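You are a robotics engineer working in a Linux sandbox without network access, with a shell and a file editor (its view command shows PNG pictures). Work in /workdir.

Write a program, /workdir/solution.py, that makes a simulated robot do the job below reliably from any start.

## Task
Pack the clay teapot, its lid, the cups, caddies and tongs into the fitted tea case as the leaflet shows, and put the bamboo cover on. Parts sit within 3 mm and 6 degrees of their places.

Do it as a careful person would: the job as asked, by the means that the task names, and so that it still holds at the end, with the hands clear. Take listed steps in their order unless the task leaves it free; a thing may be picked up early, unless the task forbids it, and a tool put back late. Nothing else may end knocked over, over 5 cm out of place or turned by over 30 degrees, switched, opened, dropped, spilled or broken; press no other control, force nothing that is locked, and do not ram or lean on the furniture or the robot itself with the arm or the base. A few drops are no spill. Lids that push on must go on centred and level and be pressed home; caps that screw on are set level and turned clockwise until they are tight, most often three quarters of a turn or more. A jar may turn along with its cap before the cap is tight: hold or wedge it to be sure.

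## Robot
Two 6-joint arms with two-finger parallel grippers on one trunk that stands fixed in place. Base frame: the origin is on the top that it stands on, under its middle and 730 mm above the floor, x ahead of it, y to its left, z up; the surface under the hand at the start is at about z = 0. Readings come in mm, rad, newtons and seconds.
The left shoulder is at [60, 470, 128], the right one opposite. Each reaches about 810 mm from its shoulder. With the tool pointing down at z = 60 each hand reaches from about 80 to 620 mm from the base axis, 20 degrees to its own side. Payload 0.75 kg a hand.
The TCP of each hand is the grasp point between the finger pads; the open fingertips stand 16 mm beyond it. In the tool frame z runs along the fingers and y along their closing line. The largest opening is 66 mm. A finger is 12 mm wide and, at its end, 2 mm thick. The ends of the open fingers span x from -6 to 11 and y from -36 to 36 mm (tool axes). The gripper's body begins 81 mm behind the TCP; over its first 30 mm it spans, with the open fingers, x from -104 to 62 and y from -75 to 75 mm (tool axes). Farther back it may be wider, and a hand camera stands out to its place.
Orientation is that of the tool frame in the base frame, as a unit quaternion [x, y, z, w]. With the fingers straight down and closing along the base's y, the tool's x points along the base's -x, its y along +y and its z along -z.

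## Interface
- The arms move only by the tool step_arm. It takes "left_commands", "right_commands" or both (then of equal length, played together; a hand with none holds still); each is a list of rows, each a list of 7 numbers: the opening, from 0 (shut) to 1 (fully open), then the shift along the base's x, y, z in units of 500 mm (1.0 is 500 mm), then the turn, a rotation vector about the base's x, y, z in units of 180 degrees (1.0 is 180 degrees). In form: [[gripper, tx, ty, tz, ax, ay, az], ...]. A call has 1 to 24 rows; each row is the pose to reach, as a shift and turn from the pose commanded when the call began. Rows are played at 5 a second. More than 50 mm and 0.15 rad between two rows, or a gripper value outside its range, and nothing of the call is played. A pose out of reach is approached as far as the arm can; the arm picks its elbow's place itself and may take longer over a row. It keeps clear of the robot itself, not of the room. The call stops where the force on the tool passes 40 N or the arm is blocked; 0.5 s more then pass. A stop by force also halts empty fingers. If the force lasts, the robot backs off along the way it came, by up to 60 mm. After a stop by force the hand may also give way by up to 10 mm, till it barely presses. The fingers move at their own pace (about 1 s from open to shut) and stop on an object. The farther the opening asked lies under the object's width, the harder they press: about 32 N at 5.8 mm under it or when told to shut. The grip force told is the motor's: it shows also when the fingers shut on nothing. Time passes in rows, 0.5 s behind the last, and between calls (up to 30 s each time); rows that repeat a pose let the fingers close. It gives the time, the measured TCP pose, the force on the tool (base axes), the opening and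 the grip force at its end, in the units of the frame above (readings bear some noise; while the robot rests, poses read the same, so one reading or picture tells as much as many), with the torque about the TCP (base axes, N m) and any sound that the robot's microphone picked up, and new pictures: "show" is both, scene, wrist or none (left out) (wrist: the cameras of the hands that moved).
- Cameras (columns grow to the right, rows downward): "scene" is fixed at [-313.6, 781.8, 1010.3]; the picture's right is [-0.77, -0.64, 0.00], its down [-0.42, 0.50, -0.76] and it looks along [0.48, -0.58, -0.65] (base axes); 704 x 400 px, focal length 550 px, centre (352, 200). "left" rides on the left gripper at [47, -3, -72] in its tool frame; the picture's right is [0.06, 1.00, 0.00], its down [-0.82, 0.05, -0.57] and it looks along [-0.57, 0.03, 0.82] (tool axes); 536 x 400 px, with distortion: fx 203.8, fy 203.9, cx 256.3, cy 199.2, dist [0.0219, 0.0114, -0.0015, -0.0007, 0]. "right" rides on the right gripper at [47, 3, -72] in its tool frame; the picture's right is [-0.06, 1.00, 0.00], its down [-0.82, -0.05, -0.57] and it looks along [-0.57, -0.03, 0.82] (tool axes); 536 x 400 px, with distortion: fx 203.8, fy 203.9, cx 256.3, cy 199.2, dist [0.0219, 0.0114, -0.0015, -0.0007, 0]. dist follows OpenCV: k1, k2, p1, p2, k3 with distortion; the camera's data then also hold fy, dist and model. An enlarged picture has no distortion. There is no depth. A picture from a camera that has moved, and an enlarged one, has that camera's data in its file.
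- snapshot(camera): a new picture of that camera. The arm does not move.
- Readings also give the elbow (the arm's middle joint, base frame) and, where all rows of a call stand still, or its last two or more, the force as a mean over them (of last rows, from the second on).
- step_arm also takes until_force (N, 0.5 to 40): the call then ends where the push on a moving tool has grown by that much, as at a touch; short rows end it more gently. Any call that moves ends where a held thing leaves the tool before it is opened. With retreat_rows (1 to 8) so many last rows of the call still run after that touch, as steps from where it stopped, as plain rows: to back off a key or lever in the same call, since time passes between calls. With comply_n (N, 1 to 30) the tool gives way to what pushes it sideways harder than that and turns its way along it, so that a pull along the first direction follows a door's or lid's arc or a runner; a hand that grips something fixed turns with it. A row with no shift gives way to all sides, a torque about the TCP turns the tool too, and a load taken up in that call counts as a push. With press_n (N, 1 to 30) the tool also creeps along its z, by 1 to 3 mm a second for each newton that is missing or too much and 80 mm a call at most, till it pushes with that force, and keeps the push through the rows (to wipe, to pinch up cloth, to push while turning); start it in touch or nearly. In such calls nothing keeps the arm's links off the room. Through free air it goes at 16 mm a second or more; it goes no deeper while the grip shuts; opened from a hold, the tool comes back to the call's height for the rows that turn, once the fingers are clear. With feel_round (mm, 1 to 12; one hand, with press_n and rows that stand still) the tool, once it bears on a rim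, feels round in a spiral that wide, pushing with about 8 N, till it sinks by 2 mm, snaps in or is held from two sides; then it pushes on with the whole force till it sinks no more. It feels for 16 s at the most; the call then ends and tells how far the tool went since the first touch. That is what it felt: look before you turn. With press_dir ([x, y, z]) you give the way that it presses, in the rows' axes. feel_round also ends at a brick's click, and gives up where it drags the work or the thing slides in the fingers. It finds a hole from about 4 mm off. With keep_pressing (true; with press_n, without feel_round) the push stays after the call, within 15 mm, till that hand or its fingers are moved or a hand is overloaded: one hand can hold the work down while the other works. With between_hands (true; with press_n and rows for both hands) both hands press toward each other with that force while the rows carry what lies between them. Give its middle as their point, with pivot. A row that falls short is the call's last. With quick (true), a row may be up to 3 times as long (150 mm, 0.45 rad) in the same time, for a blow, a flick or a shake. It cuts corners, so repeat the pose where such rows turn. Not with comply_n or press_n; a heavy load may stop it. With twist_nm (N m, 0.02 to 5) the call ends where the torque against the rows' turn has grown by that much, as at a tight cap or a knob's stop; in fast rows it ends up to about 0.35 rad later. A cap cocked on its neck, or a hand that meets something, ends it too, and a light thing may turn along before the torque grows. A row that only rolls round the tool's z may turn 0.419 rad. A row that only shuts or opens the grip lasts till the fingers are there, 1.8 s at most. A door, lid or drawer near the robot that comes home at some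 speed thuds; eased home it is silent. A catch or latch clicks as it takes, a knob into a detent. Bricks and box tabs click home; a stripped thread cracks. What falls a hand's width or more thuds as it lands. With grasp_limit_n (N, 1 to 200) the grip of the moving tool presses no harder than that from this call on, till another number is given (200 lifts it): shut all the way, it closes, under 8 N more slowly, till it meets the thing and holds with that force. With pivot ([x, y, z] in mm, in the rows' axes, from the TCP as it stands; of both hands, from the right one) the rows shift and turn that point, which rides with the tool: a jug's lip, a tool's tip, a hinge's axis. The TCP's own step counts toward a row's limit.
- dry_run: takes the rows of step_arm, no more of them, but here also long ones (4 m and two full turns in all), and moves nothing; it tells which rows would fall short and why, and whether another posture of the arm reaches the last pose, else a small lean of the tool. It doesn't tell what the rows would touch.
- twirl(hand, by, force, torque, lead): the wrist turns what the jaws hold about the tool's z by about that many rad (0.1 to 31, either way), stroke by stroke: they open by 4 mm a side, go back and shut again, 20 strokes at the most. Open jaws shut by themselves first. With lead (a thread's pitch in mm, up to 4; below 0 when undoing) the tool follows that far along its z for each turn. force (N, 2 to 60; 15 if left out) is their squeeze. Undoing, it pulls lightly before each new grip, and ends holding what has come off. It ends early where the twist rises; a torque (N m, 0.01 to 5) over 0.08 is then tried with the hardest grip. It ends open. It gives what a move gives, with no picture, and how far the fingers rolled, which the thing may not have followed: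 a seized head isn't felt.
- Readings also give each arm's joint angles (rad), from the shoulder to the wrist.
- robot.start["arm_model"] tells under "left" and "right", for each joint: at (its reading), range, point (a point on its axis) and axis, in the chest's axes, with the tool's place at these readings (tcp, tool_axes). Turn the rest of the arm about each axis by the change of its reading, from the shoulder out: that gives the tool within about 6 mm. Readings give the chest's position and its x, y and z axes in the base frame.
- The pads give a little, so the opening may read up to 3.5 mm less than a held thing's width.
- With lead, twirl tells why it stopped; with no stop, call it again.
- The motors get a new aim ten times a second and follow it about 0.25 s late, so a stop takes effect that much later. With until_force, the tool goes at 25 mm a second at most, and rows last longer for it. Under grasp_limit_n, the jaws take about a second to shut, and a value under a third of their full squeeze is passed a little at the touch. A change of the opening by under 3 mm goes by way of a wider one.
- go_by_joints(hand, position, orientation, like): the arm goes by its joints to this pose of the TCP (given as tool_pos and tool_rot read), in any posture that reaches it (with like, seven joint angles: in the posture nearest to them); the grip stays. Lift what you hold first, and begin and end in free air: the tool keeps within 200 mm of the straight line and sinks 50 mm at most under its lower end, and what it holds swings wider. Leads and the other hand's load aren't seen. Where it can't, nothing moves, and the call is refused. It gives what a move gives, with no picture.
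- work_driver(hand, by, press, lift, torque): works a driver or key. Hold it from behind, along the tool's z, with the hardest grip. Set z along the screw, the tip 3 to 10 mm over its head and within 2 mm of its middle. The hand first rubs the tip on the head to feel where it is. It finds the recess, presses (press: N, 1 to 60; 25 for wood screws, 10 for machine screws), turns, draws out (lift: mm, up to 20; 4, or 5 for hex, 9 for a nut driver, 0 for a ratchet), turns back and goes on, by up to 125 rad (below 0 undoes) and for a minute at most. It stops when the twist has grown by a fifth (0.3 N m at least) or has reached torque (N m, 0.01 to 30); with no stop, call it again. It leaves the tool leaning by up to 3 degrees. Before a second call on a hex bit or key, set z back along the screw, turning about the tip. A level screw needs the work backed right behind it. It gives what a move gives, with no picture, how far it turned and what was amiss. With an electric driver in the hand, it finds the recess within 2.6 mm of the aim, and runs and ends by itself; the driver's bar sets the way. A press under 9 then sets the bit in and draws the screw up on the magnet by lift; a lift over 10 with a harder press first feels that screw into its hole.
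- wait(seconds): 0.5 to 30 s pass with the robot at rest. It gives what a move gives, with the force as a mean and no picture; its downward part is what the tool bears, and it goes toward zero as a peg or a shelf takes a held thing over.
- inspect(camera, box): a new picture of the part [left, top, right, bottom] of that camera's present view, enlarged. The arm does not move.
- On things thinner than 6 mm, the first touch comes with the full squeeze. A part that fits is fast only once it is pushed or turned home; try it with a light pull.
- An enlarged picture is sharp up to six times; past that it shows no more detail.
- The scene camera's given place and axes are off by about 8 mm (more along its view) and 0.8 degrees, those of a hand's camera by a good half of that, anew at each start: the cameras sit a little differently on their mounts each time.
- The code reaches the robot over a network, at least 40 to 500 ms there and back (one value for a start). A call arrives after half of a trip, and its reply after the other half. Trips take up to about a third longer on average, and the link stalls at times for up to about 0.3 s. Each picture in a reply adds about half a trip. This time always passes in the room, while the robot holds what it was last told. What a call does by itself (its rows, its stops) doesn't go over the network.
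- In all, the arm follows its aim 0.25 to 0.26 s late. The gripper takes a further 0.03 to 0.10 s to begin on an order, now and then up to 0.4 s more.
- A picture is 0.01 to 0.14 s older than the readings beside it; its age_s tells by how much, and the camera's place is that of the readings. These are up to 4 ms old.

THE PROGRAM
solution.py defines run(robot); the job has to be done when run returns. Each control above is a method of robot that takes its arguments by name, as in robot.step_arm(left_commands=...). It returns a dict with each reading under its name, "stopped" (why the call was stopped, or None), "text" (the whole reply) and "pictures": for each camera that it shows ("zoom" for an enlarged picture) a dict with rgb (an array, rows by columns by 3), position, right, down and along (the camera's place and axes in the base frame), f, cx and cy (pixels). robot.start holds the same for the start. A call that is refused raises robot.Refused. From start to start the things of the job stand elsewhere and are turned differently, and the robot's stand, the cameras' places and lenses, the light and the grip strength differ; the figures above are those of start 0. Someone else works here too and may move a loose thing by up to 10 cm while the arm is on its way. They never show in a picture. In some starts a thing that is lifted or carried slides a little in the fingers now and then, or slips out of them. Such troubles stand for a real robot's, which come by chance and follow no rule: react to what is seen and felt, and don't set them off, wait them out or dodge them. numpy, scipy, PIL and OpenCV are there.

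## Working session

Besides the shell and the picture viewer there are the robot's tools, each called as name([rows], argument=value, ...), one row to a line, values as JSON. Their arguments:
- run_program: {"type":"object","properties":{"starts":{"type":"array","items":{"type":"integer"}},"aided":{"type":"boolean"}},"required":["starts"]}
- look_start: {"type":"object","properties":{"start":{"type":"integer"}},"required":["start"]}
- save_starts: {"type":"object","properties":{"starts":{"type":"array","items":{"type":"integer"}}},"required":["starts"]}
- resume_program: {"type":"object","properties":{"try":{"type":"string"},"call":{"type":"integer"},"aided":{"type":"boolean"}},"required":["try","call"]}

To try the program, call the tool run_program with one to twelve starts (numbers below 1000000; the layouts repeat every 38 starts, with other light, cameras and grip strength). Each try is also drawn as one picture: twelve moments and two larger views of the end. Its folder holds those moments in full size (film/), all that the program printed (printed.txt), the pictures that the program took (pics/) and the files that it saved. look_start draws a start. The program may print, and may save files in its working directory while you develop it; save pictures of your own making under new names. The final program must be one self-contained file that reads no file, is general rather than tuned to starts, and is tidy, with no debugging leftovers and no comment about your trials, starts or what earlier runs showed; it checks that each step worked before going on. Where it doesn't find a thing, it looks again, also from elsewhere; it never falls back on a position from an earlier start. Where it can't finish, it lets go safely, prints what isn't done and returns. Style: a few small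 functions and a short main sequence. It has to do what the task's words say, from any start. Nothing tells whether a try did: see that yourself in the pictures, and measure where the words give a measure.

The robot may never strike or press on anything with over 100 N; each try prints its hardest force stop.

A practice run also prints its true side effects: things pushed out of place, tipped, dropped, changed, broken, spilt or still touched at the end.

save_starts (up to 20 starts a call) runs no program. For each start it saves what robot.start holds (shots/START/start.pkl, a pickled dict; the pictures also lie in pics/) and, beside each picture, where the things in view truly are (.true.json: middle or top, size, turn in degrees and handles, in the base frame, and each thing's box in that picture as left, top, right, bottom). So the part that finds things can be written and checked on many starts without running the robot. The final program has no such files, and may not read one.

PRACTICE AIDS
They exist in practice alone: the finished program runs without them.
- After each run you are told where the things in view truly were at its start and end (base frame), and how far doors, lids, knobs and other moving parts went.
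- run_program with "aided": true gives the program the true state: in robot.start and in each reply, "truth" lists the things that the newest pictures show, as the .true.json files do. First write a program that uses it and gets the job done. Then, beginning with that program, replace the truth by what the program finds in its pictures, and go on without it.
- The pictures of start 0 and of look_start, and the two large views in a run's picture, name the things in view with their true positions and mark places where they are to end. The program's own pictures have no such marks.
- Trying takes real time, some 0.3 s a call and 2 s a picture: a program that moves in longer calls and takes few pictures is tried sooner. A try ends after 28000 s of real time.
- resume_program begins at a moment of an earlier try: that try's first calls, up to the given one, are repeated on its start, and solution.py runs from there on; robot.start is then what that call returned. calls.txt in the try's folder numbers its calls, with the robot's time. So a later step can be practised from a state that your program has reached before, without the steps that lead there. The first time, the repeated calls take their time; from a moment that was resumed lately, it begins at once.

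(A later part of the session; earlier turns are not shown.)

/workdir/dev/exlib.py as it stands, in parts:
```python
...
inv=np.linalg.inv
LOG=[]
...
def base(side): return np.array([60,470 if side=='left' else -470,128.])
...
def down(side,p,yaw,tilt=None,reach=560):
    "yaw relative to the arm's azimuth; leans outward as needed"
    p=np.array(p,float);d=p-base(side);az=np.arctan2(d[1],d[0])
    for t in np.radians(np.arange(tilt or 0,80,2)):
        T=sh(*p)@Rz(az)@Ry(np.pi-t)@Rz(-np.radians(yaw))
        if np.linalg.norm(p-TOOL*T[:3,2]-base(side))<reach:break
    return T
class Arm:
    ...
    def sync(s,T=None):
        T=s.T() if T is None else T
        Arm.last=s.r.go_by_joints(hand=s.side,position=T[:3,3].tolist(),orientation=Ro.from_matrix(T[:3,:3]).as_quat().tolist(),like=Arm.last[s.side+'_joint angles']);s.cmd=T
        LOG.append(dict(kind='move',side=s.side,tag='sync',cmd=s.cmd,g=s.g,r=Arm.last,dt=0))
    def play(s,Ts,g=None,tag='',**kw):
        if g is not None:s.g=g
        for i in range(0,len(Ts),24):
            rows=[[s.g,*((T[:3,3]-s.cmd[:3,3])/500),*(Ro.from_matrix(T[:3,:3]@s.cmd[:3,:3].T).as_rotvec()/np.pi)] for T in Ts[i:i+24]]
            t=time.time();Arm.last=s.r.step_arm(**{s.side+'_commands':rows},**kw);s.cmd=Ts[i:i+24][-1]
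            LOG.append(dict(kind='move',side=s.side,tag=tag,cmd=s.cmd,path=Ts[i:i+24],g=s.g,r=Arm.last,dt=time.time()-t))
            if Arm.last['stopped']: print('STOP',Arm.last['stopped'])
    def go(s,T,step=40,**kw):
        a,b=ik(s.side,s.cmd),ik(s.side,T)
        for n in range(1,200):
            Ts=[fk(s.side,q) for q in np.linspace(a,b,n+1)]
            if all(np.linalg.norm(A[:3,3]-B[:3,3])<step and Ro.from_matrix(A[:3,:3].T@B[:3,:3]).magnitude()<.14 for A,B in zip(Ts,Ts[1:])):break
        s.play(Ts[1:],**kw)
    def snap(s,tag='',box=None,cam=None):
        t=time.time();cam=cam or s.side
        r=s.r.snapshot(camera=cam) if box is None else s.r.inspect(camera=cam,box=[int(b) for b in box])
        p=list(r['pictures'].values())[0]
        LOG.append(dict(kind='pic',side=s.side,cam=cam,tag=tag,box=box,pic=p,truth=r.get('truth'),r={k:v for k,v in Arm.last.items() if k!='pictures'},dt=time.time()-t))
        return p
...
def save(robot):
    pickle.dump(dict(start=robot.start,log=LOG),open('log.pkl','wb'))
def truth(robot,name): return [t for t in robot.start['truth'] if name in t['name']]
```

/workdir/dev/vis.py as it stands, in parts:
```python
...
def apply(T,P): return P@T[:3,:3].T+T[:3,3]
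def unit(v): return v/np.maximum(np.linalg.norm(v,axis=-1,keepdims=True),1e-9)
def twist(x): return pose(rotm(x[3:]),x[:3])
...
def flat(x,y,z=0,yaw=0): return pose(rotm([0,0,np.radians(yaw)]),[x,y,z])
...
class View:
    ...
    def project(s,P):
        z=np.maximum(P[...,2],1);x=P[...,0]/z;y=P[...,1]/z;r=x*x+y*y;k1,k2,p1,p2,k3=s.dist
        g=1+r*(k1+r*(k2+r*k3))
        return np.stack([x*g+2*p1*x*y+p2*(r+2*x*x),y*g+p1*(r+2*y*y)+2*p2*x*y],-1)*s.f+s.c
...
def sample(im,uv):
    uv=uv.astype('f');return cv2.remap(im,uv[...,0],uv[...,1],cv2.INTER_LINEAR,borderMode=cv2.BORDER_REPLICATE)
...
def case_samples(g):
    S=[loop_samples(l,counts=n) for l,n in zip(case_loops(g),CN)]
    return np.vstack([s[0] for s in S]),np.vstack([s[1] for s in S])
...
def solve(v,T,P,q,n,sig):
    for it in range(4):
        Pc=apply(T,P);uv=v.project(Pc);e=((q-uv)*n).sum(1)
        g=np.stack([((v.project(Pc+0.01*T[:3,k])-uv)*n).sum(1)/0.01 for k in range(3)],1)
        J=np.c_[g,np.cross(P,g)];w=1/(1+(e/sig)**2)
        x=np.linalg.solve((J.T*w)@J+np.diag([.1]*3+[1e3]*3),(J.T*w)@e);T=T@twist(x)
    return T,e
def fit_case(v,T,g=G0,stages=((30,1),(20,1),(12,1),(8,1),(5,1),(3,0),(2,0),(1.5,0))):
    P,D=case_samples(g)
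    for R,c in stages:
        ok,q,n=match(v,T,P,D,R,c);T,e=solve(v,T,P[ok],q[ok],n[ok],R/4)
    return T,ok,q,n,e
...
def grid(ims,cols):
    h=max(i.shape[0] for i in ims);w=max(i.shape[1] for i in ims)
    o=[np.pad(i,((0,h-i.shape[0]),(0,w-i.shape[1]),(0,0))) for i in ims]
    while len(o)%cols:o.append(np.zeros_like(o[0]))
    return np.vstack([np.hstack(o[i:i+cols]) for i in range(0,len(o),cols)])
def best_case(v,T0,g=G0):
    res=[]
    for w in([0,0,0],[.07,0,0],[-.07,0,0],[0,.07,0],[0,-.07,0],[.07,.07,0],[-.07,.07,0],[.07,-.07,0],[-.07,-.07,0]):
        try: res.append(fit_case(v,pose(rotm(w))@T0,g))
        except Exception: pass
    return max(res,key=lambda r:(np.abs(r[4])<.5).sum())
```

```bash
cd /workdir; ls runs; cat $(ls -d runs/*start1 | tail -1)/printed.txt | cut -c1-250
```

```text
002_start1
004_start1
005_start1
006_start1
006_start2
006_start3
left hand would fall short: row 3 (row 3: the arm is stretched; short by 459.0 mm and 0.0 rad; no clear posture reaches the last pose from here)
sync 0.9 [290.2, 9.9, 211.5] [ 0.5 -0.5 -3.1] [  0. -10.   7.  -2.  -5.  -0.] [-0.4, 0.9, 3.0] 66.0
sync 1.8 [297.4, -294.9, 317.2] [0. 0. 0.] [0. 0. 0. 0. 0. 0.] [0.6, 0.2, 3.9] 66.0
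time: 1.8
left_tool_pos: [290.2, 9.9, 211.2]
left_tool_rot: [0.001, 1.0, 0.01, -0.004]
left_ft_force: [0.0, 0.7, 3.5]
left_ft_torque: [-0.03, 0.0, 0.0]
left_grip_width: 66.0
left_gripper_force: 0.1
left_joint angles: [1.107, 0.653, 0.0, 0.644, 0.0, 1.866, 1.105]
left_elbow: [162.9, 265.2, 330.2]
right_tool_pos: [297.4, -294.9, 317.2]
right_tool_rot: [-0.001, 1.0, -0.003, -0.003]
right_ft_force: [0.6, 0.2, 3.9]
right_ft_torque: [0.01, 0.01, -0.01]
right_grip_width: 66.0
right_gripper_force: 0.1
right_joint angles: [0.637, -0.168, 0.0, 1.457, -0.002, 1.862, 0.634]
right_elbow: [67.1, -465.1, 434.0]
chest position: [0.1, -0.1, 128.1]
chest axes: [[1.0, 0.0, 0.0], [0.0, 1.0, 0.0], [0.0, 0.0, 1.0]]
 7.5 [298.4, -84.8, 116.5] [-1.6 -4.8 -3.5] [  3.  -2.  -8.  -2. -13.  -9.] [-7.9, -13.0, -1.9] 66.0
sweep 0 8.3 [298.1, -83.2, 115.0] [-1.9 -3.2 -5. ] [  0.  -8.  -4.  -0. -12.  -7.] [-6.7, -12.1, -1.8] 66.0
sweep 1 9.1 [297.5, -81.5, 113.1] [-1.6 -3.2 -4.7] [ -1.  -4. -10.   3.  -5.  -0.] [-8.2, -12.8, -2.9] 66.0
sweep 2 10.0 [296.8, -80.4, 110.8] [-1.4 -3.8 -4.8] [ -1.  -2. -14.   6.  -1.   2.] [-6.1, -12.1, -1.1] 66.0
sweep 3 10.8 [295.9, -79.0, 108.4] [-1.4 -4.1 -5. ] [  0.  -2. -15.   5.  -0.   1.] [-6.9, -13.8, -2.2] 66.0
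sweep 4 11.7 [294.6, -77.5, 106.5] [-1.7 -4.3 -4.7] [ -1.   2. -19.   6.   4.   2.] [-7.6, -12.4, -1.2] 66.0
sweep 5 12.5 [293.9, -75.6, 103.4] [-1.5 -4.  -5.6] [  0.   0. -20.   3.   6.  -0.] [-8.0, -13.9, -2.8] 66.0
sweep 6 13.3 [293.5, -73.6, 101.5] [-0.9 -3.6 -5.3] [ -0.  -3. -13.   6.   1.  -0.] [-7.2, -14.1, -3.5] 66.0
sweep 5 14.2 [293.4, -73.7, 101.6] [-2.  -2.1 -7.4] [ -2. -11.  -8.   1.  -2.  -4.] [-6.2, -10.6, -2.9] 66.0
sweep 4 15.0 [294.0, -73.2, 101.5] [-2.3  0.  -9.7] [ -3. -20.  -2.  -4.  -0.  -6.] [6.1, 9.6, 3.1] 66.0
sweep 3 15.8 [294.8, -74.7, 99.3] [ -2.5   0.2 -14.1] [ -4. -30.  -1.  -2.  -1.  -2.] [7.3, 11.5, 1.2] 66.0
sweep 2 16.6 [295.8, -77.3, 97.1] [ -2.4  -0.7 -18.5] [ -2. -38.  -4.  -4.   1.  -2.] [8.0, 14.9, 0.0] 66.0
sweep 1 17.5 [297.7, -79.5, 98.0] [ -1.4  -1.2 -19.8] [ -1. -40.  -5.   1.   3.  -5.] [9.6, 15.8, 0.6] 66.0
sweep 0 18.3 [298.2, -80.1, 100.0] [ -1.8  -0.1 -20. ] [ -2. -44.  -0.  -2.  -1.  -1.] [7.1, 13.6, -0.8] 66.0
sweep -1 19.1 [298.8, -82.0, 102.7] [ -2.1  -0.3 -19.5] [ -1. -43.   1.  -5.  -4.   0.] [8.8, 15.7, 1.3] 66.0
sweep -2 19.9 [299.8, -83.6, 105.1] [ -2.   -0.1 -19.2] [ -3. -41.  -2.  -0.  -1.  -6.] [9.4, 13.0, 0.0] 66.0
sweep -3 20.7 [301.1, -84.1, 107.5] [ -1.5   1.1 -19. ] [ -2. -46.   6.  -5.  -5.  -6.] [6.8, 12.7, -1.1] 66.0
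sweep -4 21.6 [302.6, -86.6, 110.4] [ -0.9   0.4 -18.2] [ -1. -43.   4.  -1.  -5.  -2.] [8.7, 14.9, 1.6] 66.0
sweep -5 22.4 [302.7, -88.1, 112.4] [ -1.6   0.6 -18.4] [ -1. -44.   5.  -7.  -7.  -2.] [8.8, 15.4, 0.9] 66.0
sweep -6 23.2 [304.0, -90.5, 114.2] [ -1.1   0.  -18.7] [ -2. -42.   0.  -1.  -2.  -1.] [7.8, 13.9, -0.3] 66.0
sweep -5 24.0 [304.0, -90.4, 114.1] [ -0.3  -1.7 -16.7] [ -0. -33.  -6.   4.   1.   2.] [1.4, 4.6, -3.1] 66.0
sweep -4 24.8 [302.5, -89.4, 114.4] [ -1.   -2.4 -14.2] [  1. -24. -11.  -0.   3.   2.] [0.4, 1.2, -2.1] 66.0
sweep -3 25.7 [302.0, -89.0, 114.6] [ -0.6  -3.8 -11.9] [  1. -16. -17.   5.   5.   1.] [-0.1, -0.4, -1.0] 66.0
sweep -2 26.5 [300.5, -88.0, 114.6] [-1.3 -4.5 -9.7] [  2.  -6. -25.   2.  11.   4.] [-6.2, -10.5, -4.1] 66.0
sweep -1 27.3 [300.1, -86.5, 116.3] [-0.8 -4.8 -5.9] [  2.   1. -21.   4.   6.   6.] [-7.9, -13.7, -3.1] 66.0
sweep 0 28.1 [299.1, -84.4, 114.3] [-0.9 -4.4 -5.7] [  1.  -1. -18.   5.   3.   3.] [-8.0, -15.1, -3.8] 66.0
sweep 1 29.0 [297.8, -83.3, 112.8] [-1.3 -5.  -5. ] [  2.   2. -20.   2.   3.   8.] [-6.4, -13.0, -1.3] 66.0
sweep 2 29.8 [297.4, -80.4, 109.8] [-0.8 -3.8 -5.8] [ -0.  -2. -16.   7.   4.  -0.] [-8.4, -13.5, -3.1] 66.0
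sweep 3 30.7 [296.1, -79.5, 107.9] [-1.2 -4.6 -5.5] [  1.   0. -20.   6.   4.   3.] [-6.5, -11.4, -1.0] 66.0
sweep 4 31.6 [295.4, -77.5, 105.0] [-0.9 -4.3 -6.2] [  2.  -1. -20.   3.   6.   1.] [-7.2, -14.0, -1.2] 66.0
sweep 5 32.5 [294.8, -75.5, 103.2] [-0.6 -3.9 -5.8] [  2.  -4. -14.   4.   2.   5.] [-8.2, -14.0, -3.2] 66.0
sweep 6 33.3 [293.6, -74.1, 101.4] [-0.8 -4.1 -5.4] [  1.  -0. -19.   5.   6.  -0.] [-6.9, -12.3, -0.6] 66.0
sweep2 5 34.2 [286.2, -86.2, 85.5] [-0.2  0.2 -6.1] [ -0. -13.  -1.  -0.   5.  -3.] [3.7, 6.5, 3.3] 66.0
sweep2 4 35.0 [286.4, -87.1, 84.5] [ -2.8  -2.1 -12.7] [ -0. -22. -11.  -6.   4.   3.] [-4.1, -3.7, -2.3] 66.0
sweep2 3 35.8 [288.7, -87.5, 85.0] [ -3.2  -3.8 -17.8] [ -2. -31. -15.   0.   2.  -1.] [-2.2, -3.4, -4.3] 66.0
sweep2 2 36.6 [291.7, -86.3, 87.4] [ -3.   -3.9 -21.1] [  0. -38. -14.  -3.   1.  -1.] [-0.6, -0.2, -5.7] 66.0
sweep2 1 37.6 [294.0, -85.4, 90.3] [ -3.3  -4.3 -23.9] [ -2. -43. -16.   1.   1.  -3.] [-0.3, -1.6, -6.4] 66.0
sweep2 0 38.5 [296.2, -84.5, 96.2] [ -3.8  -4.5 -23.8] [ -1. -42. -17.  -2.  -2.  -4.] [-1.3, -0.7, -6.2] 66.0
sweep2 -1 39.3 [298.6, -82.8, 102.4] [ -4.   -3.9 -23.5] [ -2. -41. -16.  -3.  -3.  -1.] [-0.6, 0.1, -6.3] 66.0
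sweep2 -2 40.1 [301.2, -81.3, 108.3] [ -4.   -3.4 -23.5] [ -2. -41. -15.  -5.  -3.  -3.] [-0.5, 0.7, -6.3] 66.0
sweep2 -3 40.9 [304.3, -80.6, 114.6] [ -3.4  -3.6 -23.2] [  0. -40. -16.  -6.  -3.  -6.] [-0.2, 1.8, -5.2] 66.0
sweep2 -4 41.7 [307.9, -79.8, 120.7] [ -2.3  -3.7 -23.2] [ -0. -41. -13.   1.  -6.  -3.] [-0.1, -0.6, -5.9] 66.0
sweep2 -5 42.6 [309.8, -77.6, 126.8] [ -2.9  -2.2 -23.2] [ -1. -45.  -7.  -5. -10.  -5.] [-1.3, -0.6, -7.0] 66.0
sweep2 -6 43.4 [312.5, -76.2, 132.7] [ -2.6  -1.5 -23.4] [ -3. -44.  -8.  -1.  -7.  -3.] [-1.5, -0.2, -7.3] 66.0
sweep2 -5 44.2 [312.2, -75.4, 133.2] [ -0.5  -0.  -16.8] [ -1. -34.  -3.  -0.  -0.   1.] [6.5, 11.4, 2.3] 66.0
sweep2 -4 45.0 [310.9, -76.0, 132.7] [  0.7   0.1 -11.2] [  0. -25.   2.   2.  -1.   3.] [3.2, 5.1, 0.7] 66.0
sweep2 -3 45.9 [309.5, -76.4, 131.9] [ 1.8  0.6 -5.9] [  0. -16.   4.   5.   1.  -3.] [4.7, 6.0, 2.8] 66.0
sweep2 -2 46.7 [306.9, -77.8, 129.0] [ 1.7  0.1 -2.8] [ 1. -7.  1.  4.  3. -2.] [2.0, 2.5, 3.3] 66.0
sweep2 -1 47.5 [304.9, -78.4, 124.2] [ 2.3  0.5 -1.7] [ 3. -8.  6.  2.  0.  3.] [0.9, 0.8, 3.7] 66.0
sweep2 0 48.4 [301.5, -80.6, 119.1] [ 1.5 -0.6 -0.9] [ 2. -2. -0.  5.  2.  4.] [1.6, 2.5, 5.4] 66.0
sweep2 1 49.2 [298.7, -81.0, 112.9] [ 1.4  0.1 -1.3] [ 1. -4.  2.  4.  2. -2.] [1.1, -0.1, 3.7] 66.0
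sweep2 2 50.0 [295.8, -83.0, 107.0] [ 1.1 -0.6 -1.5] [ 1. -1. -3.  4.  5.  2.] [0.9, 0.4, 2.5] 66.0
sweep2 3 50.8 [293.8, -84.2, 100.9] [ 1.9 -0.5 -1.9] [ 2. -2. -4.  4.  8.  1.] [1.0, 1.6, 3.7] 66.0
sweep2 4 51.6 [291.2, -85.5, 95.9] [ 2.  -0.5 -1.3] [ 3. -1. -2.  3.  6.  3.] [1.0, 0.6, 3.7] 66.0
sweep2 5 52.5 [288.6, -87.3, 88.7] [ 2.2 -0.9 -2.9] [ 4. -7.  1.  3.  2.  7.] [-1.6, -2.7, 2.4] 66.0
sweep2 6 53.3 [285.6, -88.4, 84.9] [ 2.1 -0.5 -1.3] [ 3. -3.  1.  4.  2.  4.] [2.9, 1.6, 4.2] 66.0
desc 1 55 55.4 [299.8, -78.7, 156.5] [ -0.2   1.3 -18.5] [ -1. -44.   5.  -1.  -9.  -1.] [10.2, 16.3, 3.3] 66.0
desc 1 50 56.2 [299.9, -79.1, 152.6] [ -0.1   0.9 -17.4] [ -1. -40.   4.   1.  -7.  -1.] [10.2, 16.6, 3.7] 66.0
desc 1 45 57.0 [300.5, -78.5, 149.3] [  0.5   1.5 -15.7] [ -0. -39.   8.  -1.  -7.  -0.] [8.6, 13.6, 4.3] 66.0
desc 1 40 57.8 [299.9, -79.6, 144.1] [ -0.1   0.4 -15.9] [ -0. -35.   1.  -1.  -4.   0.] [8.7, 13.7, 2.9] 66.0
desc 1 35 58.6 [300.2, -78.9, 141.2] [  0.2   1.1 -13.8] [ -1. -34.   7.  -1.  -6.  -0.] [7.9, 12.7, 2.9] 66.0
desc 1 30 59.5 [299.8, -79.4, 137.2] [ -0.2   0.6 -12.8] [ -1. -31.   5.   0.  -6.  -1.] [7.3, 11.9, 3.7] 66.0
desc 1 25 60.3 [299.6, -80.0, 132.9] [ -0.4   0.  -12.1] [ -1. -29.   4.   0.  -7.  -1.] [6.6, 11.8, 2.5] 66.0
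desc 1 20 61.1 [300.1, -79.4, 130.6] [ 0.1  0.6 -9.4] [ -0. -25.   7.  -0.  -7.  -2.] [5.1, 10.2, 3.9] 66.0
desc 1 15 61.9 [299.8, -79.7, 126.9] [-0.2  0.3 -8.1] [ -1. -22.   7.   1.  -8.  -3.] [4.1, 7.6, 4.3] 66.0
desc 1 10 62.7 [299.7, -80.0, 122.5] [-0.3  0.  -7.5] [ -1. -18.   2.   1.  -3.  -3.] [5.4, 6.9, 4.3] 66.0
desc 1 5 63.5 [299.7, -80.1, 118.8] [-0.3 -0.1 -6.2] [ -0. -16.   4.  -1.  -6.  -1.] [4.5, 6.9, 4.5] 66.0
desc 1 0 64.4 [299.3, -80.8, 114.5] [-0.7 -0.8 -5.5] [ -0. -12.  -1.   0.  -4.  -2.] [4.0, 6.0, 5.0] 66.0
desc 1 -5 65.2 [299.8, -80.1, 112.9] [-0.2 -0.1 -2.1] [-0. -7.  4. -0. -6. -1.] [2.3, 4.4, 5.0] 66.0
desc 1 -10 66.0 [299.8, -80.5, 109.0] [-0.2 -0.5 -1. ] [-0. -4.  3.  1. -6. -2.] [1.5, 3.0, 5.6] 66.0
desc 1 -15 66.9 [299.4, -80.7, 103.8] [-0.6 -0.7 -1.2] [-1. -3.  0.  1. -5. -2.] [2.2, 3.0, 5.8] 66.0
desc 4 55 69.3 [299.8, -80.7, 156.6] [ -0.2  -0.7 -18.4] [  1. -36.  -7.  -0.  -3.  -1.] [1.9, 1.2, -2.2] 66.0
desc 4 50 70.7 [300.4, -79.6, 154.1] [  0.4   0.4 -15.9] [  0. -34.  -1.   0.  -2.  -1.] [7.6, 13.5, 4.7] 66.0
desc 4 45 72.1 [300.6, -79.2, 151.4] [  0.6   0.8 -13.6] [  0. -33.   5.  -1.  -6.  -1.] [8.0, 12.6, 4.4] 66.0
desc 4 40 73.6 [300.6, -79.3, 147.8] [  0.6   0.7 -12.2] [  0. -31.   8.   0.  -8.  -1.] [7.7, 12.6, 4.5] 66.0
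desc 4 35 75.0 [300.2, -79.7, 142.6] [  0.2   0.3 -12.4] [  0. -28.   2.  -0.  -3.  -1.] [7.4, 11.0, 4.3] 66.0
desc 4 30 76.4 [300.1, -80.1, 139.1] [  0.1  -0.1 -10.9] [  0. -25.   2.   1.  -5.  -1.] [7.1, 10.8, 4.4] 66.0
desc 4 25 77.8 [300.1, -80.1, 135.4] [ 0.1 -0.1 -9.6] [  0. -23.   3.  -0.  -5.  -1.] [5.4, 9.8, 4.2] 66.0
desc 4 20 79.2 [299.6, -80.9, 130.4] [-0.4 -0.9 -9.6] [  0. -20.  -2.  -0.  -3.  -1.] [6.4, 9.9, 3.7] 66.0
desc 4 15 80.7 [300.0, -80.2, 128.5] [ 0.  -0.2 -6.5] [  1. -16.   3.  -1.  -5.  -1.] [3.1, 8.1, 4.0] 66.0
desc 4 10 82.1 [299.8, -80.9, 124.2] [-0.2 -0.9 -5.8] [  1. -12.  -1.   0.  -3.  -1.] [3.8, 5.2, 4.7] 66.0
desc 4 5 83.5 [300.0, -80.5, 120.9] [ 0.  -0.5 -4.1] [  0. -10.   1.   0.  -3.  -1.] [2.7, 3.8, 4.8] 66.0
desc 4 0 85.0 [300.0, -80.6, 117.4] [ 0.  -0.6 -2.6] [ 1. -6.  1. -0. -4. -0.] [2.3, 2.9, 5.0] 66.0
desc 4 -5 86.4 [299.9, -80.5, 113.7] [-0.1 -0.5 -1.3] [ 0. -4.  2.  1. -5. -1.] [1.3, 2.0, 5.6] 66.0
desc 4 -10 87.8 [300.0, -80.2, 109.1] [ 0.  -0.2 -0.9] [-0. -5.  5.  1. -7. -2.] [3.2, 3.2, 6.1] 66.0
desc 4 -15 89.2 [300.0, -80.6, 103.4] [ 0.  -0.6 -1.6] [ 1. -6.  3. -0. -7. -0.] [1.7, 2.7, 5.3] 66.0
```

```bash
cd /workdir; cat dev/exlib.py > solution.py; cat >> solution.py <<'E'
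def proj(p,P):
    d=np.array(P)-p['position'];z=d@p['along']
    return np.array([d@p['right']/z*p['f']+p['cx'],d@p['down']/z*p['f']+p['cy']]),z
def zoom(A,p,t,margin,cam=None,tag=''):
    uv,z=proj(p,t['centre']);H,W=p['rgb'].shape[:2]
    h=max(34,p['f']/z*np.linalg.norm(t['size'])/2+margin)
    if z<30 or h>170 or not(20<uv[0]<W-20 and 20<uv[1]<H-20):return
    w=h*W/H;u=np.clip(uv[0],w,W-w);v=np.clip(uv[1],h,H-h)
    A.snap(tag+t['name'],[u-w,v-h,u+w,v+h],cam);LOG[-1]['thing']=t
def run(robot):
    L,R=Arm(robot,'left'),Arm(robot,'right')
    rng=np.random.default_rng(int(robot.start['left_tool_pos'][0]*10))
    TH=[t for t in robot.start['truth'] if t['name']!='leaflet'];c=truth(robot,'case')[0]['centre']
    park={A:down(A.side,[230,base(A.side)[1],270],0) for A in(L,R)}
    for A in(L,R): A.sync();A.go(park[A])
    p=L.snap('scene',cam='scene')
    for t in TH: zoom(L,p,t,8,'scene')
    for A in(L,R):
        for g in(0,0.33,0.66,1):
            A.play([A.cmd],g=g);A.snap('finger');A.snap('fingerz',[130,100,400,300])
        for i,yaw in enumerate(np.linspace(-160,160,9)):
            A.go(down(A.side,[c[0]+rng.uniform(-50,10),c[1]+rng.uniform(-70,70),rng.uniform(125,190)],yaw,rng.choice([0,0,15,30])))
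            p=A.snap('case')
            if i%2==0:
                for t in TH:
                    uv,z=proj(p,t['centre'])
                    if 'case' not in t['name'] and np.linalg.norm(np.array(t['centre'])-p['position'])<(450 if 'cover' in t['name'] else 330) and(uv[1]<160 or abs(uv[0]-262)<60): zoom(A,p,t,18,tag='side ')
        A.go(down(A.side,[c[0]-40,c[1],220],0))
        for t in TH:
            P=np.array(t['centre'])*[1,1,2];r=np.linalg.norm((P-base(A.side))[:2])
            if r>540 or r<200 or 'case' in t['name'] or np.hypot(*P[:2])<190:continue
            yaw=rng.uniform(-160,160)
            if P[0]>380 and 'cover' not in t['name']: yaw=-140 if A is L else 140
            A.go(down(A.side,[P[0],P[1],210],yaw));A.snap('high '+t['name']);LOG[-1]['thing']=t
            for h in(75,40):
                A.go(down(A.side,[P[0],P[1],max(P[2]+h,70)],yaw));p=A.snap('over '+t['name']);LOG[-1]['thing']=t
            zoom(A,p,t,18,tag='overz ')
            A.go(down(A.side,[P[0],P[1],210],yaw))
        A.go(park[A])
    save(robot)
E
```

```text
(no output)
```

run_program(starts=[6,9,17,22,29,37], aided=true)

```text
start 6: the program ran to its end; ended at 134 s after 153 calls; force stops 0; side effects: none; picture: runs/007_start6/film.png
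truly, at the start (base frame, mm): fitted tea case middle [265.0, -100.0, 12.0], turned -90.0 degrees; bamboo tongs middle [394.0, -35.0, 9.0], turned 65.0 degrees; clay teapot middle [156.0, 186.0, 30.0], turned 141.0 degrees; clay lid middle [326.0, 172.0, 13.0], turned 5.0 degrees; celadon cup middle [99.0, -190.0, 19.0], turned 81.0 degrees; celadon cup middle [243.0, -452.0, 19.0], turned -116.0 degrees; celadon cup middle [95.0, -86.0, 19.0], turned -14.0 degrees; celadon cup middle [-9.0, -232.0, 19.0], turned 169.0 degrees; square caddy middle [399.0, -163.0, 31.0], turned -85.0 degrees; six-sided caddy middle [307.0, -337.0, 31.0], turned -37.0 degrees; bamboo cover middle [460.0, 200.0, 56.0], turned -81.0 degrees; leaflet middle [560.0, -261.0, 133.0], turned -92.0 degrees
truly, at the end (base frame, mm): fitted tea case middle [265.0, -100.0, 12.0], turned -90.0 degrees; bamboo tongs middle [394.0, -35.0, 9.0], turned 65.0 degrees; clay teapot middle [156.0, 186.0, 30.0], turned 141.0 degrees; clay lid middle [326.0, 172.0, 13.0], turned 5.0 degrees; celadon cup middle [99.0, -190.0, 19.0], turned 81.0 degrees; celadon cup middle [243.0, -452.0, 19.0], turned -116.0 degrees; celadon cup middle [95.0, -86.0, 19.0], turned -14.0 degrees; celadon cup middle [-9.0, -232.0, 19.0], turned 169.0 degrees; square caddy middle [399.0, -163.0, 31.0], turned -85.0 degrees; six-sided caddy middle [307.0, -337.0, 31.0], turned -37.0 degrees; bamboo cover middle [460.0, 200.0, 56.0], turned -81.0 degrees; leaflet middle [560.0, -261.0, 133.0], turned -92.0 degrees

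start 9: the program ran to its end; ended at 124 s after 140 calls; force stops 0; side effects: none; picture: runs/007_start9/film.png
truly, at the start (base frame, mm): fitted tea case middle [342.0, 65.0, 12.0], turned -96.0 degrees; bamboo tongs middle [466.0, 147.0, 9.0], turned -84.0 degrees; clay teapot middle [127.0, 316.0, 30.0], turned -78.0 degrees; clay lid middle [338.0, 346.0, 13.0], turned 118.0 degrees; celadon cup middle [124.0, -23.0, 19.0], turned -96.0 degrees; celadon cup middle [255.0, -172.0, 19.0], turned 147.0 degrees; celadon cup middle [176.0, 87.0, 19.0], turned 58.0 degrees; celadon cup middle [360.0, -364.0, 19.0], turned -121.0 degrees; square caddy middle [488.0, -9.0, 31.0], turned 11.0 degrees; six-sided caddy middle [388.0, -176.0, 31.0], turned 72.0 degrees; bamboo cover middle [605.0, 376.0, 56.0], turned -61.0 degrees; leaflet middle [631.0, -114.0, 133.0], turned -91.0 degrees
truly, at the end (base frame, mm): fitted tea case middle [342.0, 65.0, 12.0], turned -96.0 degrees; bamboo tongs middle [466.0, 147.0, 9.0], turned -84.0 degrees; clay teapot middle [127.0, 316.0, 30.0], turned -78.0 degrees; clay lid middle [338.0, 346.0, 13.0], turned 118.0 degrees; celadon cup middle [124.0, -23.0, 19.0], turned -96.0 degrees; celadon cup middle [255.0, -172.0, 19.0], turned 147.0 degrees; celadon cup middle [176.0, 87.0, 19.0], turned 58.0 degrees; celadon cup middle [360.0, -364.0, 19.0], turned -121.0 degrees; square caddy middle [488.0, -9.0, 31.0], turned 11.0 degrees; six-sided caddy middle [388.0, -176.0, 31.0], turned 72.0 degrees; bamboo cover middle [605.0, 376.0, 56.0], turned -61.0 degrees

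start 17: the program ran to its end; ended at 157 s after 152 calls; force stops 0; side effects: none; picture: runs/007_start17/film.png
truly, at the start (base frame, mm): fitted tea case middle [355.0, -77.0, 12.0], turned -91.0 degrees; bamboo tongs middle [486.0, -49.0, 9.0], turned 66.0 degrees; clay teapot middle [306.0, 153.0, 30.0], turned -3.0 degrees; clay lid middle [315.0, 231.0, 13.0], turned 170.0 degrees; celadon cup middle [120.0, -164.0, 19.0], turned 62.0 degrees; celadon cup middle [196.0, -267.0, 19.0], turned -92.0 degrees; celadon cup middle [147.0, -42.0, 19.0], turned -67.0 degrees; celadon cup middle [445.0, -332.0, 19.0], turned -84.0 degrees; square caddy middle [462.0, -212.0, 31.0], turned -85.0 degrees; six-sided caddy middle [240.0, -362.0, 31.0], turned -80.0 degrees; bamboo cover middle [557.0, 215.0, 56.0], turned -97.0 degrees; leaflet middle [641.0, -163.0, 133.0], turned -90.0 degrees
truly, at the end (base frame, mm): fitted tea case middle [355.0, -77.0, 12.0], turned -91.0 degrees; bamboo tongs middle [486.0, -49.0, 9.0], turned 66.0 degrees; clay teapot middle [306.0, 153.0, 30.0], turned -3.0 degrees; clay lid middle [315.0, 231.0, 13.0], turned 170.0 degrees; celadon cup middle [120.0, -164.0, 19.0], turned 62.0 degrees; celadon cup middle [196.0, -267.0, 19.0], turned -92.0 degrees; celadon cup middle [147.0, -42.0, 19.0], turned -67.0 degrees; celadon cup middle [445.0, -332.0, 19.0], turned -84.0 degrees; square caddy middle [462.0, -212.0, 31.0], turned -85.0 degrees; six-sided caddy middle [240.0, -362.0, 31.0], turned -80.0 degrees; bamboo cover middle [557.0, 215.0, 56.0], turned -97.0 degrees

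start 22: the program ran to its end; ended at 150 s after 149 calls; force stops 0; side effects: none; picture: runs/007_start22/film.png
truly, at the start (base frame, mm): fitted tea case middle [265.0, 50.0, 12.0], turned -90.0 degrees; bamboo tongs middle [128.0, 16.0, 9.0], turned -86.0 degrees; clay teapot middle [155.0, 317.0, 30.0], turned -31.0 degrees; clay lid middle [136.0, 180.0, 13.0], turned 25.0 degrees; celadon cup middle [258.0, -181.0, 19.0], turned 1.0 degrees; celadon cup middle [39.0, -195.0, 19.0], turned 15.0 degrees; celadon cup middle [256.0, -370.0, 19.0], turned -102.0 degrees; celadon cup middle [320.0, -267.0, 19.0], turned -170.0 degrees; square caddy middle [378.0, 10.0, 31.0], turned -127.0 degrees; six-sided caddy middle [376.0, -184.0, 31.0], turned -143.0 degrees; bamboo cover middle [425.0, 394.0, 56.0], turned -96.0 degrees; leaflet middle [570.0, -125.0, 133.0], turned -93.0 degrees
truly, at the end (base frame, mm): fitted tea case middle [265.0, 50.0, 12.0], turned -90.0 degrees; bamboo tongs middle [128.0, 16.0, 9.0], turned -86.0 degrees; clay teapot middle [155.0, 317.0, 30.0], turned -31.0 degrees; clay lid middle [136.0, 180.0, 13.0], turned 25.0 degrees; celadon cup middle [258.0, -181.0, 19.0], turned 1.0 degrees; celadon cup middle [39.0, -195.0, 19.0], turned 15.0 degrees; celadon cup middle [256.0, -370.0, 19.0], turned -102.0 degrees; celadon cup middle [248.0, -302.0, 19.0], turned 174.0 degrees; six-sided caddy middle [376.0, -184.0, 31.0], turned -143.0 degrees; bamboo cover middle [425.0, 394.0, 56.0], turned -96.0 degrees

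start 29: the program ran to its end; ended at 126 s after 150 calls; force stops 0; side effects: none; picture: runs/007_start29/film.png
truly, at the start (base frame, mm): fitted tea case middle [320.0, -24.0, 12.0], turned -96.0 degrees; bamboo tongs middle [455.0, 82.0, 9.0], turned -120.0 degrees; clay teapot middle [246.0, 344.0, 30.0], turned 161.0 degrees; clay lid middle [346.0, 197.0, 13.0], turned -59.0 degrees; celadon cup middle [185.0, -246.0, 19.0], turned -65.0 degrees; celadon cup middle [488.0, -98.0, 19.0], turned -93.0 degrees; celadon cup middle [149.0, 63.0, 19.0], turned -103.0 degrees; celadon cup middle [381.0, -317.0, 19.0], turned -145.0 degrees; square caddy middle [487.0, -187.0, 31.0], turned 169.0 degrees; six-sided caddy middle [280.0, -328.0, 31.0], turned -48.0 degrees; bamboo cover middle [563.0, 336.0, 56.0], turned -79.0 degrees; leaflet middle [641.0, -172.0, 133.0], turned -91.0 degrees
truly, at the end (base frame, mm): fitted tea case middle [320.0, -24.0, 12.0], turned -96.0 degrees; bamboo tongs middle [455.0, 82.0, 9.0], turned -120.0 degrees; clay teapot middle [246.0, 344.0, 30.0], turned 161.0 degrees; clay lid middle [346.0, 197.0, 13.0], turned -59.0 degrees; celadon cup middle [185.0, -246.0, 19.0], turned -65.0 degrees; celadon cup middle [488.0, -98.0, 19.0], turned -93.0 degrees; celadon cup middle [149.0, 63.0, 19.0], turned -103.0 degrees; celadon cup middle [381.0, -317.0, 19.0], turned -145.0 degrees; square caddy middle [487.0, -187.0, 31.0], turned 169.0 degrees; six-sided caddy middle [280.0, -328.0, 31.0], turned -48.0 degrees; bamboo cover middle [563.0, 336.0, 56.0], turned -79.0 degrees

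start 37: the program ran to its end; ended at 158 s after 158 calls; force stops 0; side effects: none; picture: runs/007_start37/film.png
truly, at the start (base frame, mm): fitted tea case middle [306.0, -98.0, 12.0], turned -94.0 degrees; bamboo tongs middle [494.0, -144.0, 9.0], turned -75.0 degrees; clay teapot middle [153.0, 156.0, 30.0], turned -97.0 degrees; clay lid middle [454.0, -15.0, 13.0], turned -155.0 degrees; celadon cup middle [159.0, -354.0, 19.0], turned -5.0 degrees; celadon cup middle [292.0, -307.0, 19.0], turned 115.0 degrees; celadon cup middle [179.0, -109.0, 19.0], turned -57.0 degrees; celadon cup middle [488.0, -318.0, 19.0], turned -94.0 degrees; square caddy middle [116.0, -218.0, 31.0], turned -179.0 degrees; six-sided caddy middle [420.0, -91.0, 31.0], turned -14.0 degrees; bamboo cover middle [396.0, 227.0, 56.0], turned 167.0 degrees; leaflet middle [640.0, -203.0, 133.0], turned -89.0 degrees
truly, at the end (base frame, mm): fitted tea case middle [306.0, -98.0, 12.0], turned -94.0 degrees; bamboo tongs middle [494.0, -144.0, 9.0], turned -75.0 degrees; clay teapot middle [153.0, 156.0, 30.0], turned -97.0 degrees; clay lid middle [454.0, -15.0, 13.0], turned -155.0 degrees; celadon cup middle [159.0, -354.0, 19.0], turned -5.0 degrees; celadon cup middle [292.0, -307.0, 19.0], turned 115.0 degrees; celadon cup middle [179.0, -109.0, 19.0], turned -57.0 degrees; celadon cup middle [488.0, -318.0, 19.0], turned -94.0 degrees; square caddy middle [116.0, -218.0, 31.0], turned -179.0 degrees; six-sided caddy middle [420.0, -91.0, 31.0], turned -14.0 degrees; bamboo cover middle [396.0, 227.0, 56.0], turned 167.0 degrees
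```

```bash
cd /workdir; ls -la runs/007*/log.pkl; df -h . | tail -1
```

```text
-rw-r--r-- 1 agent agent 62113395 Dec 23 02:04 runs/007_start17/log.pkl
-rw-r--r-- 1 agent agent 59562525 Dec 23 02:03 runs/007_start22/log.pkl
-rw-r--r-- 1 agent agent 60835120 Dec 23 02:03 runs/007_start29/log.pkl
-rw-r--r-- 1 agent agent 64687486 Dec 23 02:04 runs/007_start37/log.pkl
-rw-r--r-- 1 agent agent 62761797 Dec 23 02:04 runs/007_start6/log.pkl
-rw-r--r-- 1 agent agent 56335145 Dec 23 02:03 runs/007_start9/log.pkl
/dev/vda        252G  2.2G   80G   3% /
```

```bash
cd /workdir/dev; cat > an3.py <<'E'
import pickle,sys,glob;from vis import *
from scipy.optimize import least_squares
np.set_printoptions(precision=2,suppress=True,linewidth=200)
obs=[]
for d in sorted(glob.glob('../runs/007_*')):
    D=pickle.load(open(d+'/log.pkl','rb'))
    t=[t for t in D['start']['truth'] if 'case' in t['name']][0];W=flat(*t['centre'][:2],0,t['yaw'])
    for i,l in enumerate(D['log']):
        if l['kind']=='pic' and l['tag'] in('case','fitted tea case'):
            v=View(l['pic']);T,ok,q,n,e=best_case(v,inv(v.T)@W)
            if ok.sum()>250 and np.median(abs(e))<.35: obs.append(dict(run=d,i=i,cam=l['cam'],v=v,T=T,W=W,r=l['r']))
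            else: print('bad',d,i,ok.sum(),np.median(abs(e)))
print(len(obs))
g=dict(G0);keys=[k for k in g if k!='a']
cams=sorted({(o['run'],o['cam']) for o in obs if o['cam']!='scene'})
for o in obs:o['f0'],o['c0'],o['d0']=o['v'].f.copy(),o['v'].c.copy(),o['v'].dist.copy()
intr={c:np.zeros(5) for c in cams};bias=0
def seti(o,x):
    o['v'].f=o['f0']+x[:2];o['v'].c=o['c0']+x[2:4];o['v'].dist=o['d0']+[x[4]/100,0,0,0,0]
for it in range(6):
    N=len(keys)+5*len(cams)+1;H=np.zeros((N,N));b=np.zeros(N);E=[]
    P,Dd=case_samples(g);dP=[(case_samples({**g,k:g[k]+.01})[0]) for k in keys]
    for o in obs:
        v=o['v'];c=(o['run'],o['cam'])
        if c in intr:seti(o,intr[c])
        T,ok,q,n,e=fit_case(v,o['T'],g,((2,0),(1.5,0)));o['T']=T;q=q[ok];n=n[ok]
        f=lambda T,P:(v.project(apply(T,P[ok]))*n).sum(1)
        f0=f(T,P);e=(q*n).sum(1)-f0-bias;w=1/(1+(e/.4)**2);E.append(e)
        Jp=np.stack([(f(T@twist(x*1e-4),P)-f0)/1e-4 for x in np.eye(6)],1)
        J=np.zeros((len(e),N));J[:,:len(keys)]=np.stack([(f(T,p)-f0)/.01 for p in dP],1);J[:,-1]=1
        if c in intr:
            for k in range(5):
                seti(o,intr[c]+np.eye(5)[k]*.01);J[:,len(keys)+5*cams.index(c)+k]=(f(T,P)-f0)/.01
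            seti(o,intr[c])
        M=np.linalg.solve((Jp.T*w)@Jp,(Jp.T*w));J-=Jp@(M@J);e=e-Jp@(M@e)
        H+=(J.T*w)@J;b+=(J.T*w)@e
    x=np.linalg.solve(H+.1*np.eye(N),b)
    for i,k in enumerate(keys):g[k]+=x[i]
    for i,c in enumerate(cams):intr[c]+=x[len(keys)+5*i:][:5]
    bias+=x[-1]
    print(np.median(abs(np.concatenate(E))),bias)
print({k:round(float(v),2) for k,v in g.items()})
for c in cams:print(c,intr[c])
print(np.mean(list(intr.values()),0))
pickle.dump((g,obs),open('caseobs.pkl','wb'))
E
time python3 an3.py
```

```text
bad ../runs/007_start22 5 216 0.08096758968111402
bad ../runs/007_start37 102 244 0.15768706532570087
bad ../runs/007_start6 39 222 0.1548559671846301
bad ../runs/007_start9 108 193 0.14008625393864485
bad ../runs/007_start9 110 240 0.17660347745095634
109
0.13955022526465655 -0.017282470029749884
0.0928041994521481 -0.018116461382595414
0.08862751376235585 -0.016790834178181696
0.0883054652775008 -0.01585586192633963
0.08819439932300037 -0.015654160992334305
0.08850038279607675 -0.015394680320986672
{'a': 125.5, 'b': 55.63, 'cr': 5.28, 'px': -59.85, 'py': 16.98, 'pr': 30.09, 'sx': -115.72, 'sw': 5.73, 'cx': 24.93, 'cy': 16.97, 'r': 20.7, 'qx': 93.79, 'qy': 26.95, 'qa': 20.09, 'hx': 93.77, 'hy': -26.92, 'hr': 23.23, 't0': -90.95, 't1': 41.03, 'ty': -36.9, 'w0': 6.07, 'w1': 11.17}
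('../runs/007_start17', 'left') [-0.34 -0.35  0.25  0.38 -0.13]
('../runs/007_start17', 'right') [0.43 0.36 0.12 0.89 0.2 ]
('../runs/007_start22', 'left') [0.52 0.18 0.06 1.06 0.15]
('../runs/007_start22', 'right') [ 0.02  0.35  0.2  -0.17  0.18]
('../runs/007_start29', 'left') [0.08 0.06 0.21 0.35 0.12]
('../runs/007_start29', 'right') [1.59 2.69 0.06 0.36 0.06]
('../runs/007_start37', 'left') [-0.28 -0.33  0.34  0.15  0.01]
('../runs/007_start37', 'right') [-0.25 -0.62  0.19  0.68  0.13]
('../runs/007_start6', 'left') [-0.93 -0.37  0.08 -0.63  0.1 ]
('../runs/007_start6', 'right') [ 0.1  -0.1   0.18  0.8  -0.08]
('../runs/007_start9', 'left') [-0.57 -0.07  0.29 -0.53 -0.01]
('../runs/007_start9', 'right') [-0.31 -0.43  0.46  0.24  0.42]
[0.   0.11 0.2  0.3  0.09]
real	1m0.731s
user	1m7.440s
sys	0m1.790s
```

```bash
cd /workdir/dev; cat > show.py <<'E'
import pickle,sys,glob,re;from vis import *
pat,cols,sc=sys.argv[2],int(sys.argv[3]),float(sys.argv[4]);ims=[]
for d in sorted(glob.glob('../runs/'+sys.argv[1])):
    D=pickle.load(open(d+'/log.pkl','rb'))
    for i,l in enumerate(D['log']):
        if l['kind']=='pic' and re.fullmatch(pat,l['tag']):
            im=cv2.convertScaleAbs(cv2.resize(l['pic']['rgb'][:,:,::-1],None,fx=sc,fy=sc,interpolation=cv2.INTER_AREA),alpha=1.4)
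            cv2.putText(im,d.split('start')[1]+' '+str(i),(3,14),0,.5,(0,255,255),1);ims.append(im)
print(len(ims));cv2.imwrite(sys.argv[6] if len(sys.argv)>6 else 'a.png',grid(eval('ims['+sys.argv[5]+']'),cols))
E
python3 show.py '007*' '(side|overz) clay (teapot|lid)' 5 0.58 :25 a.png;  python3 show.py '007*' '(side|over|high) bamboo cover' 5 0.58 :15 b.png
```

```text
19
15
```

View /workdir/dev/a.png

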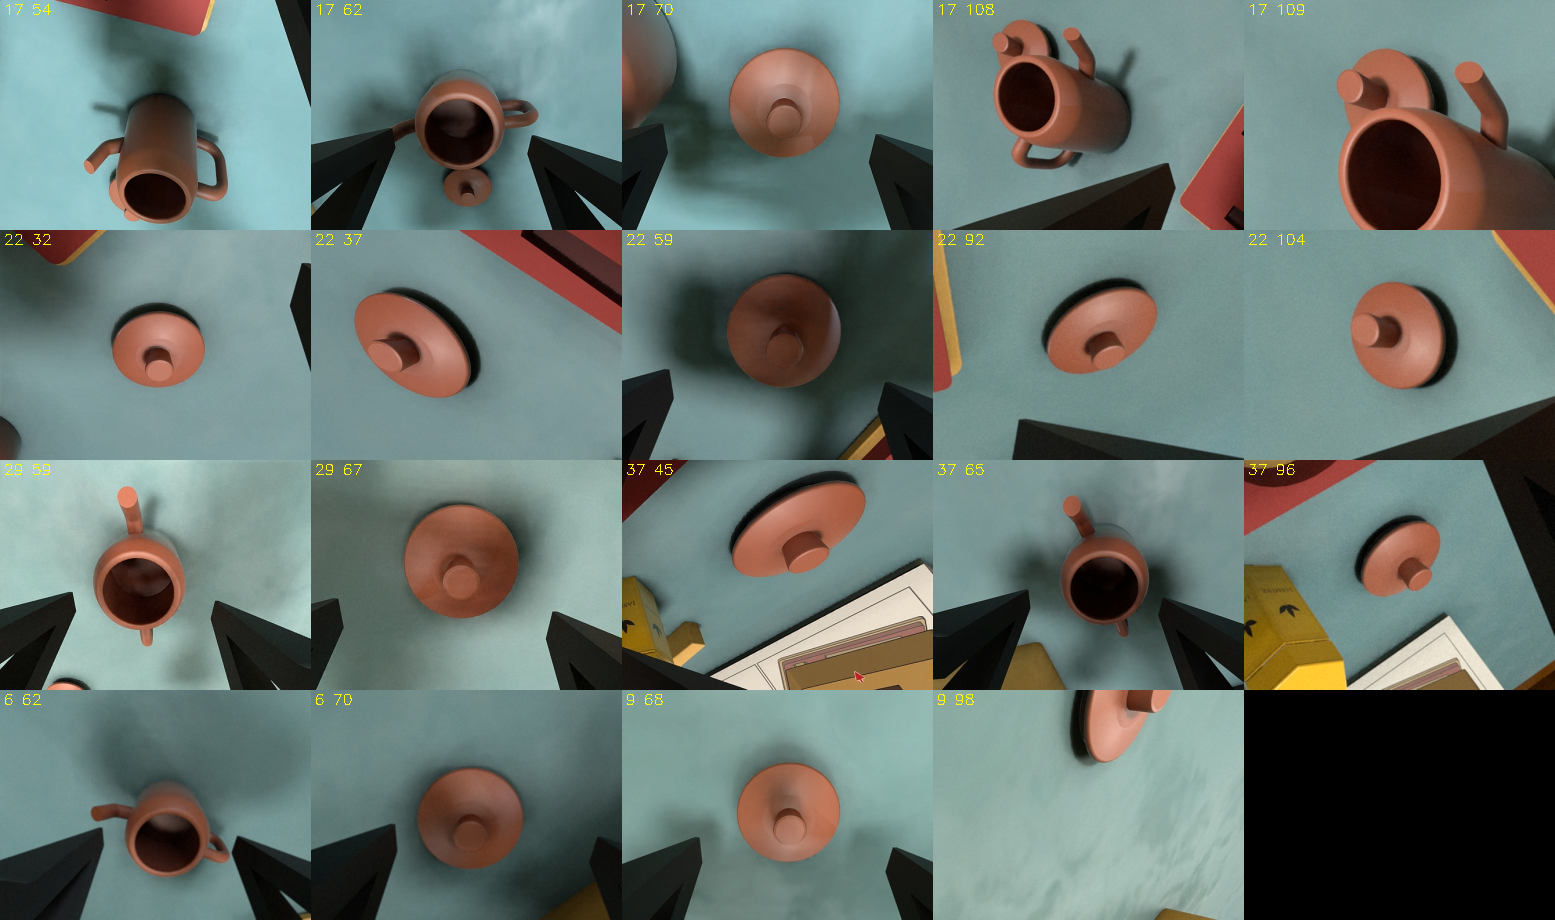

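View /workdir/dev/b.png

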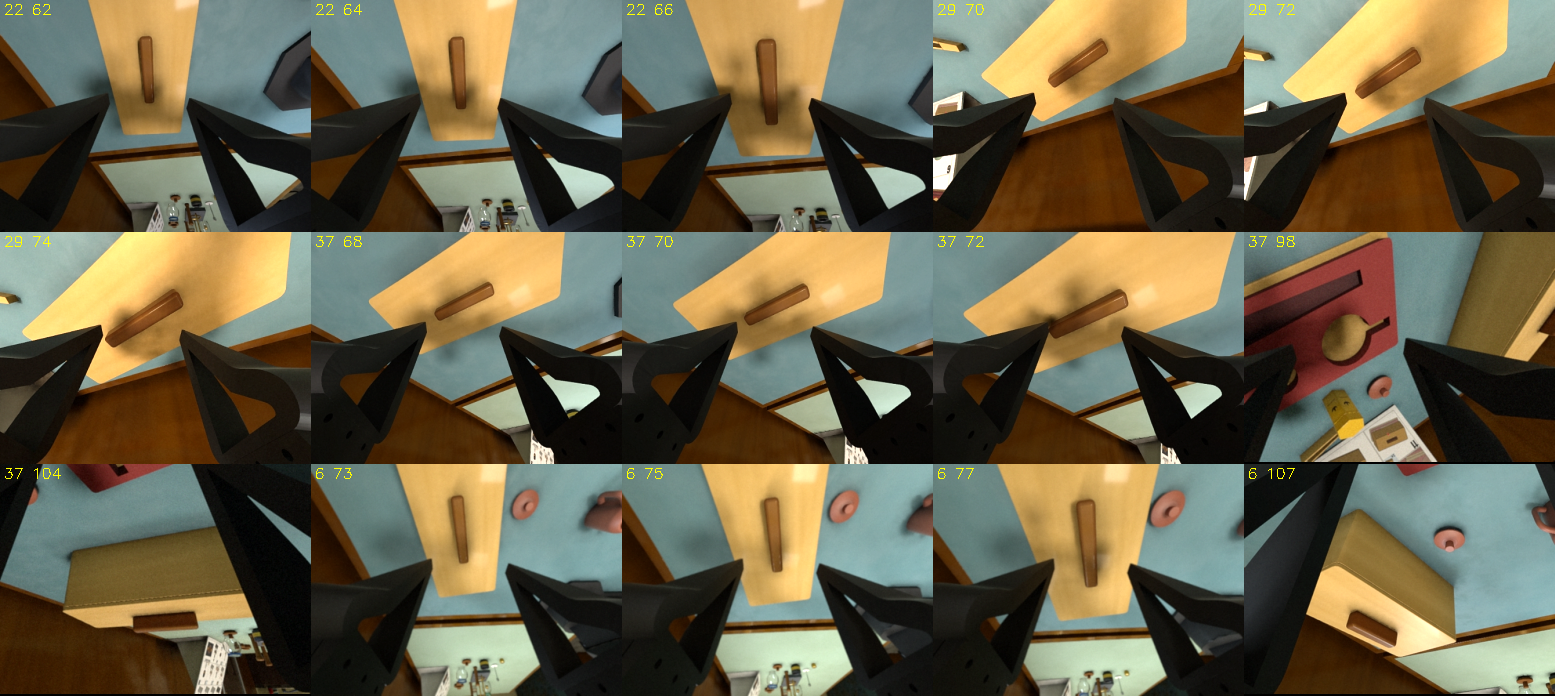

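```bash
cd /workdir/dev; cat > an4.py <<'E'
import pickle,sys,glob;from vis import *
g,obs=pickle.load(open('caseobs.pkl','rb'))
ims=[];OB=[]
for d in sorted(glob.glob('../runs/007_*')):
    D=pickle.load(open(d+'/log.pkl','rb'))
    for i,l in enumerate(D['log']):
        if l['kind']=='pic' and 'thing' in l and 'case' not in l['tag']:
            v=View(l['pic']);t=l['thing'];W=flat(*t['centre'][:2],0,t['yaw'])
            same=[o for o in obs if o['run']==d and o['cam']==l['cam'] and np.allclose(o['v'].T,v.T,atol=.3)]
            T=same[0]['T']@inv(same[0]['W'])@W if same else None
            OB.append(dict(run=d,i=i,cam=l['cam'],tag=l['tag'],name=t['name'],pic=l['pic'],W=W,T=T,r=l['r']))
            if same and 'teapot' in t['name']:
                c=unit(inv(T)[:3,3])
                if abs(c[1])<.42:continue
                s=6;X,Z=np.meshgrid(np.arange(-65,65,1/s),np.arange(80,-20,-1/s))
                o=cv2.convertScaleAbs(sample(v.rgb[:,:,::-1].copy(),v.project(apply(T,np.stack([X,0*X,Z],-1)))),alpha=1.6)
                for x in range(-60,61,10):
                    for y in range(-10,80,10): cv2.circle(o,((x+65)*s,(80-y)*s),2 if x and y else 4,(255,255,255),-1)
                ims.append(o);print(d,i,c)
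cv2.imwrite('a.png',grid(ims[:4],2));pickle.dump(OB,open('objobs.pkl','wb'))
E
python3 an4.py
```

```text
../runs/007_start17 54 [ 0.13473067 -0.71835333  0.68250725]
```

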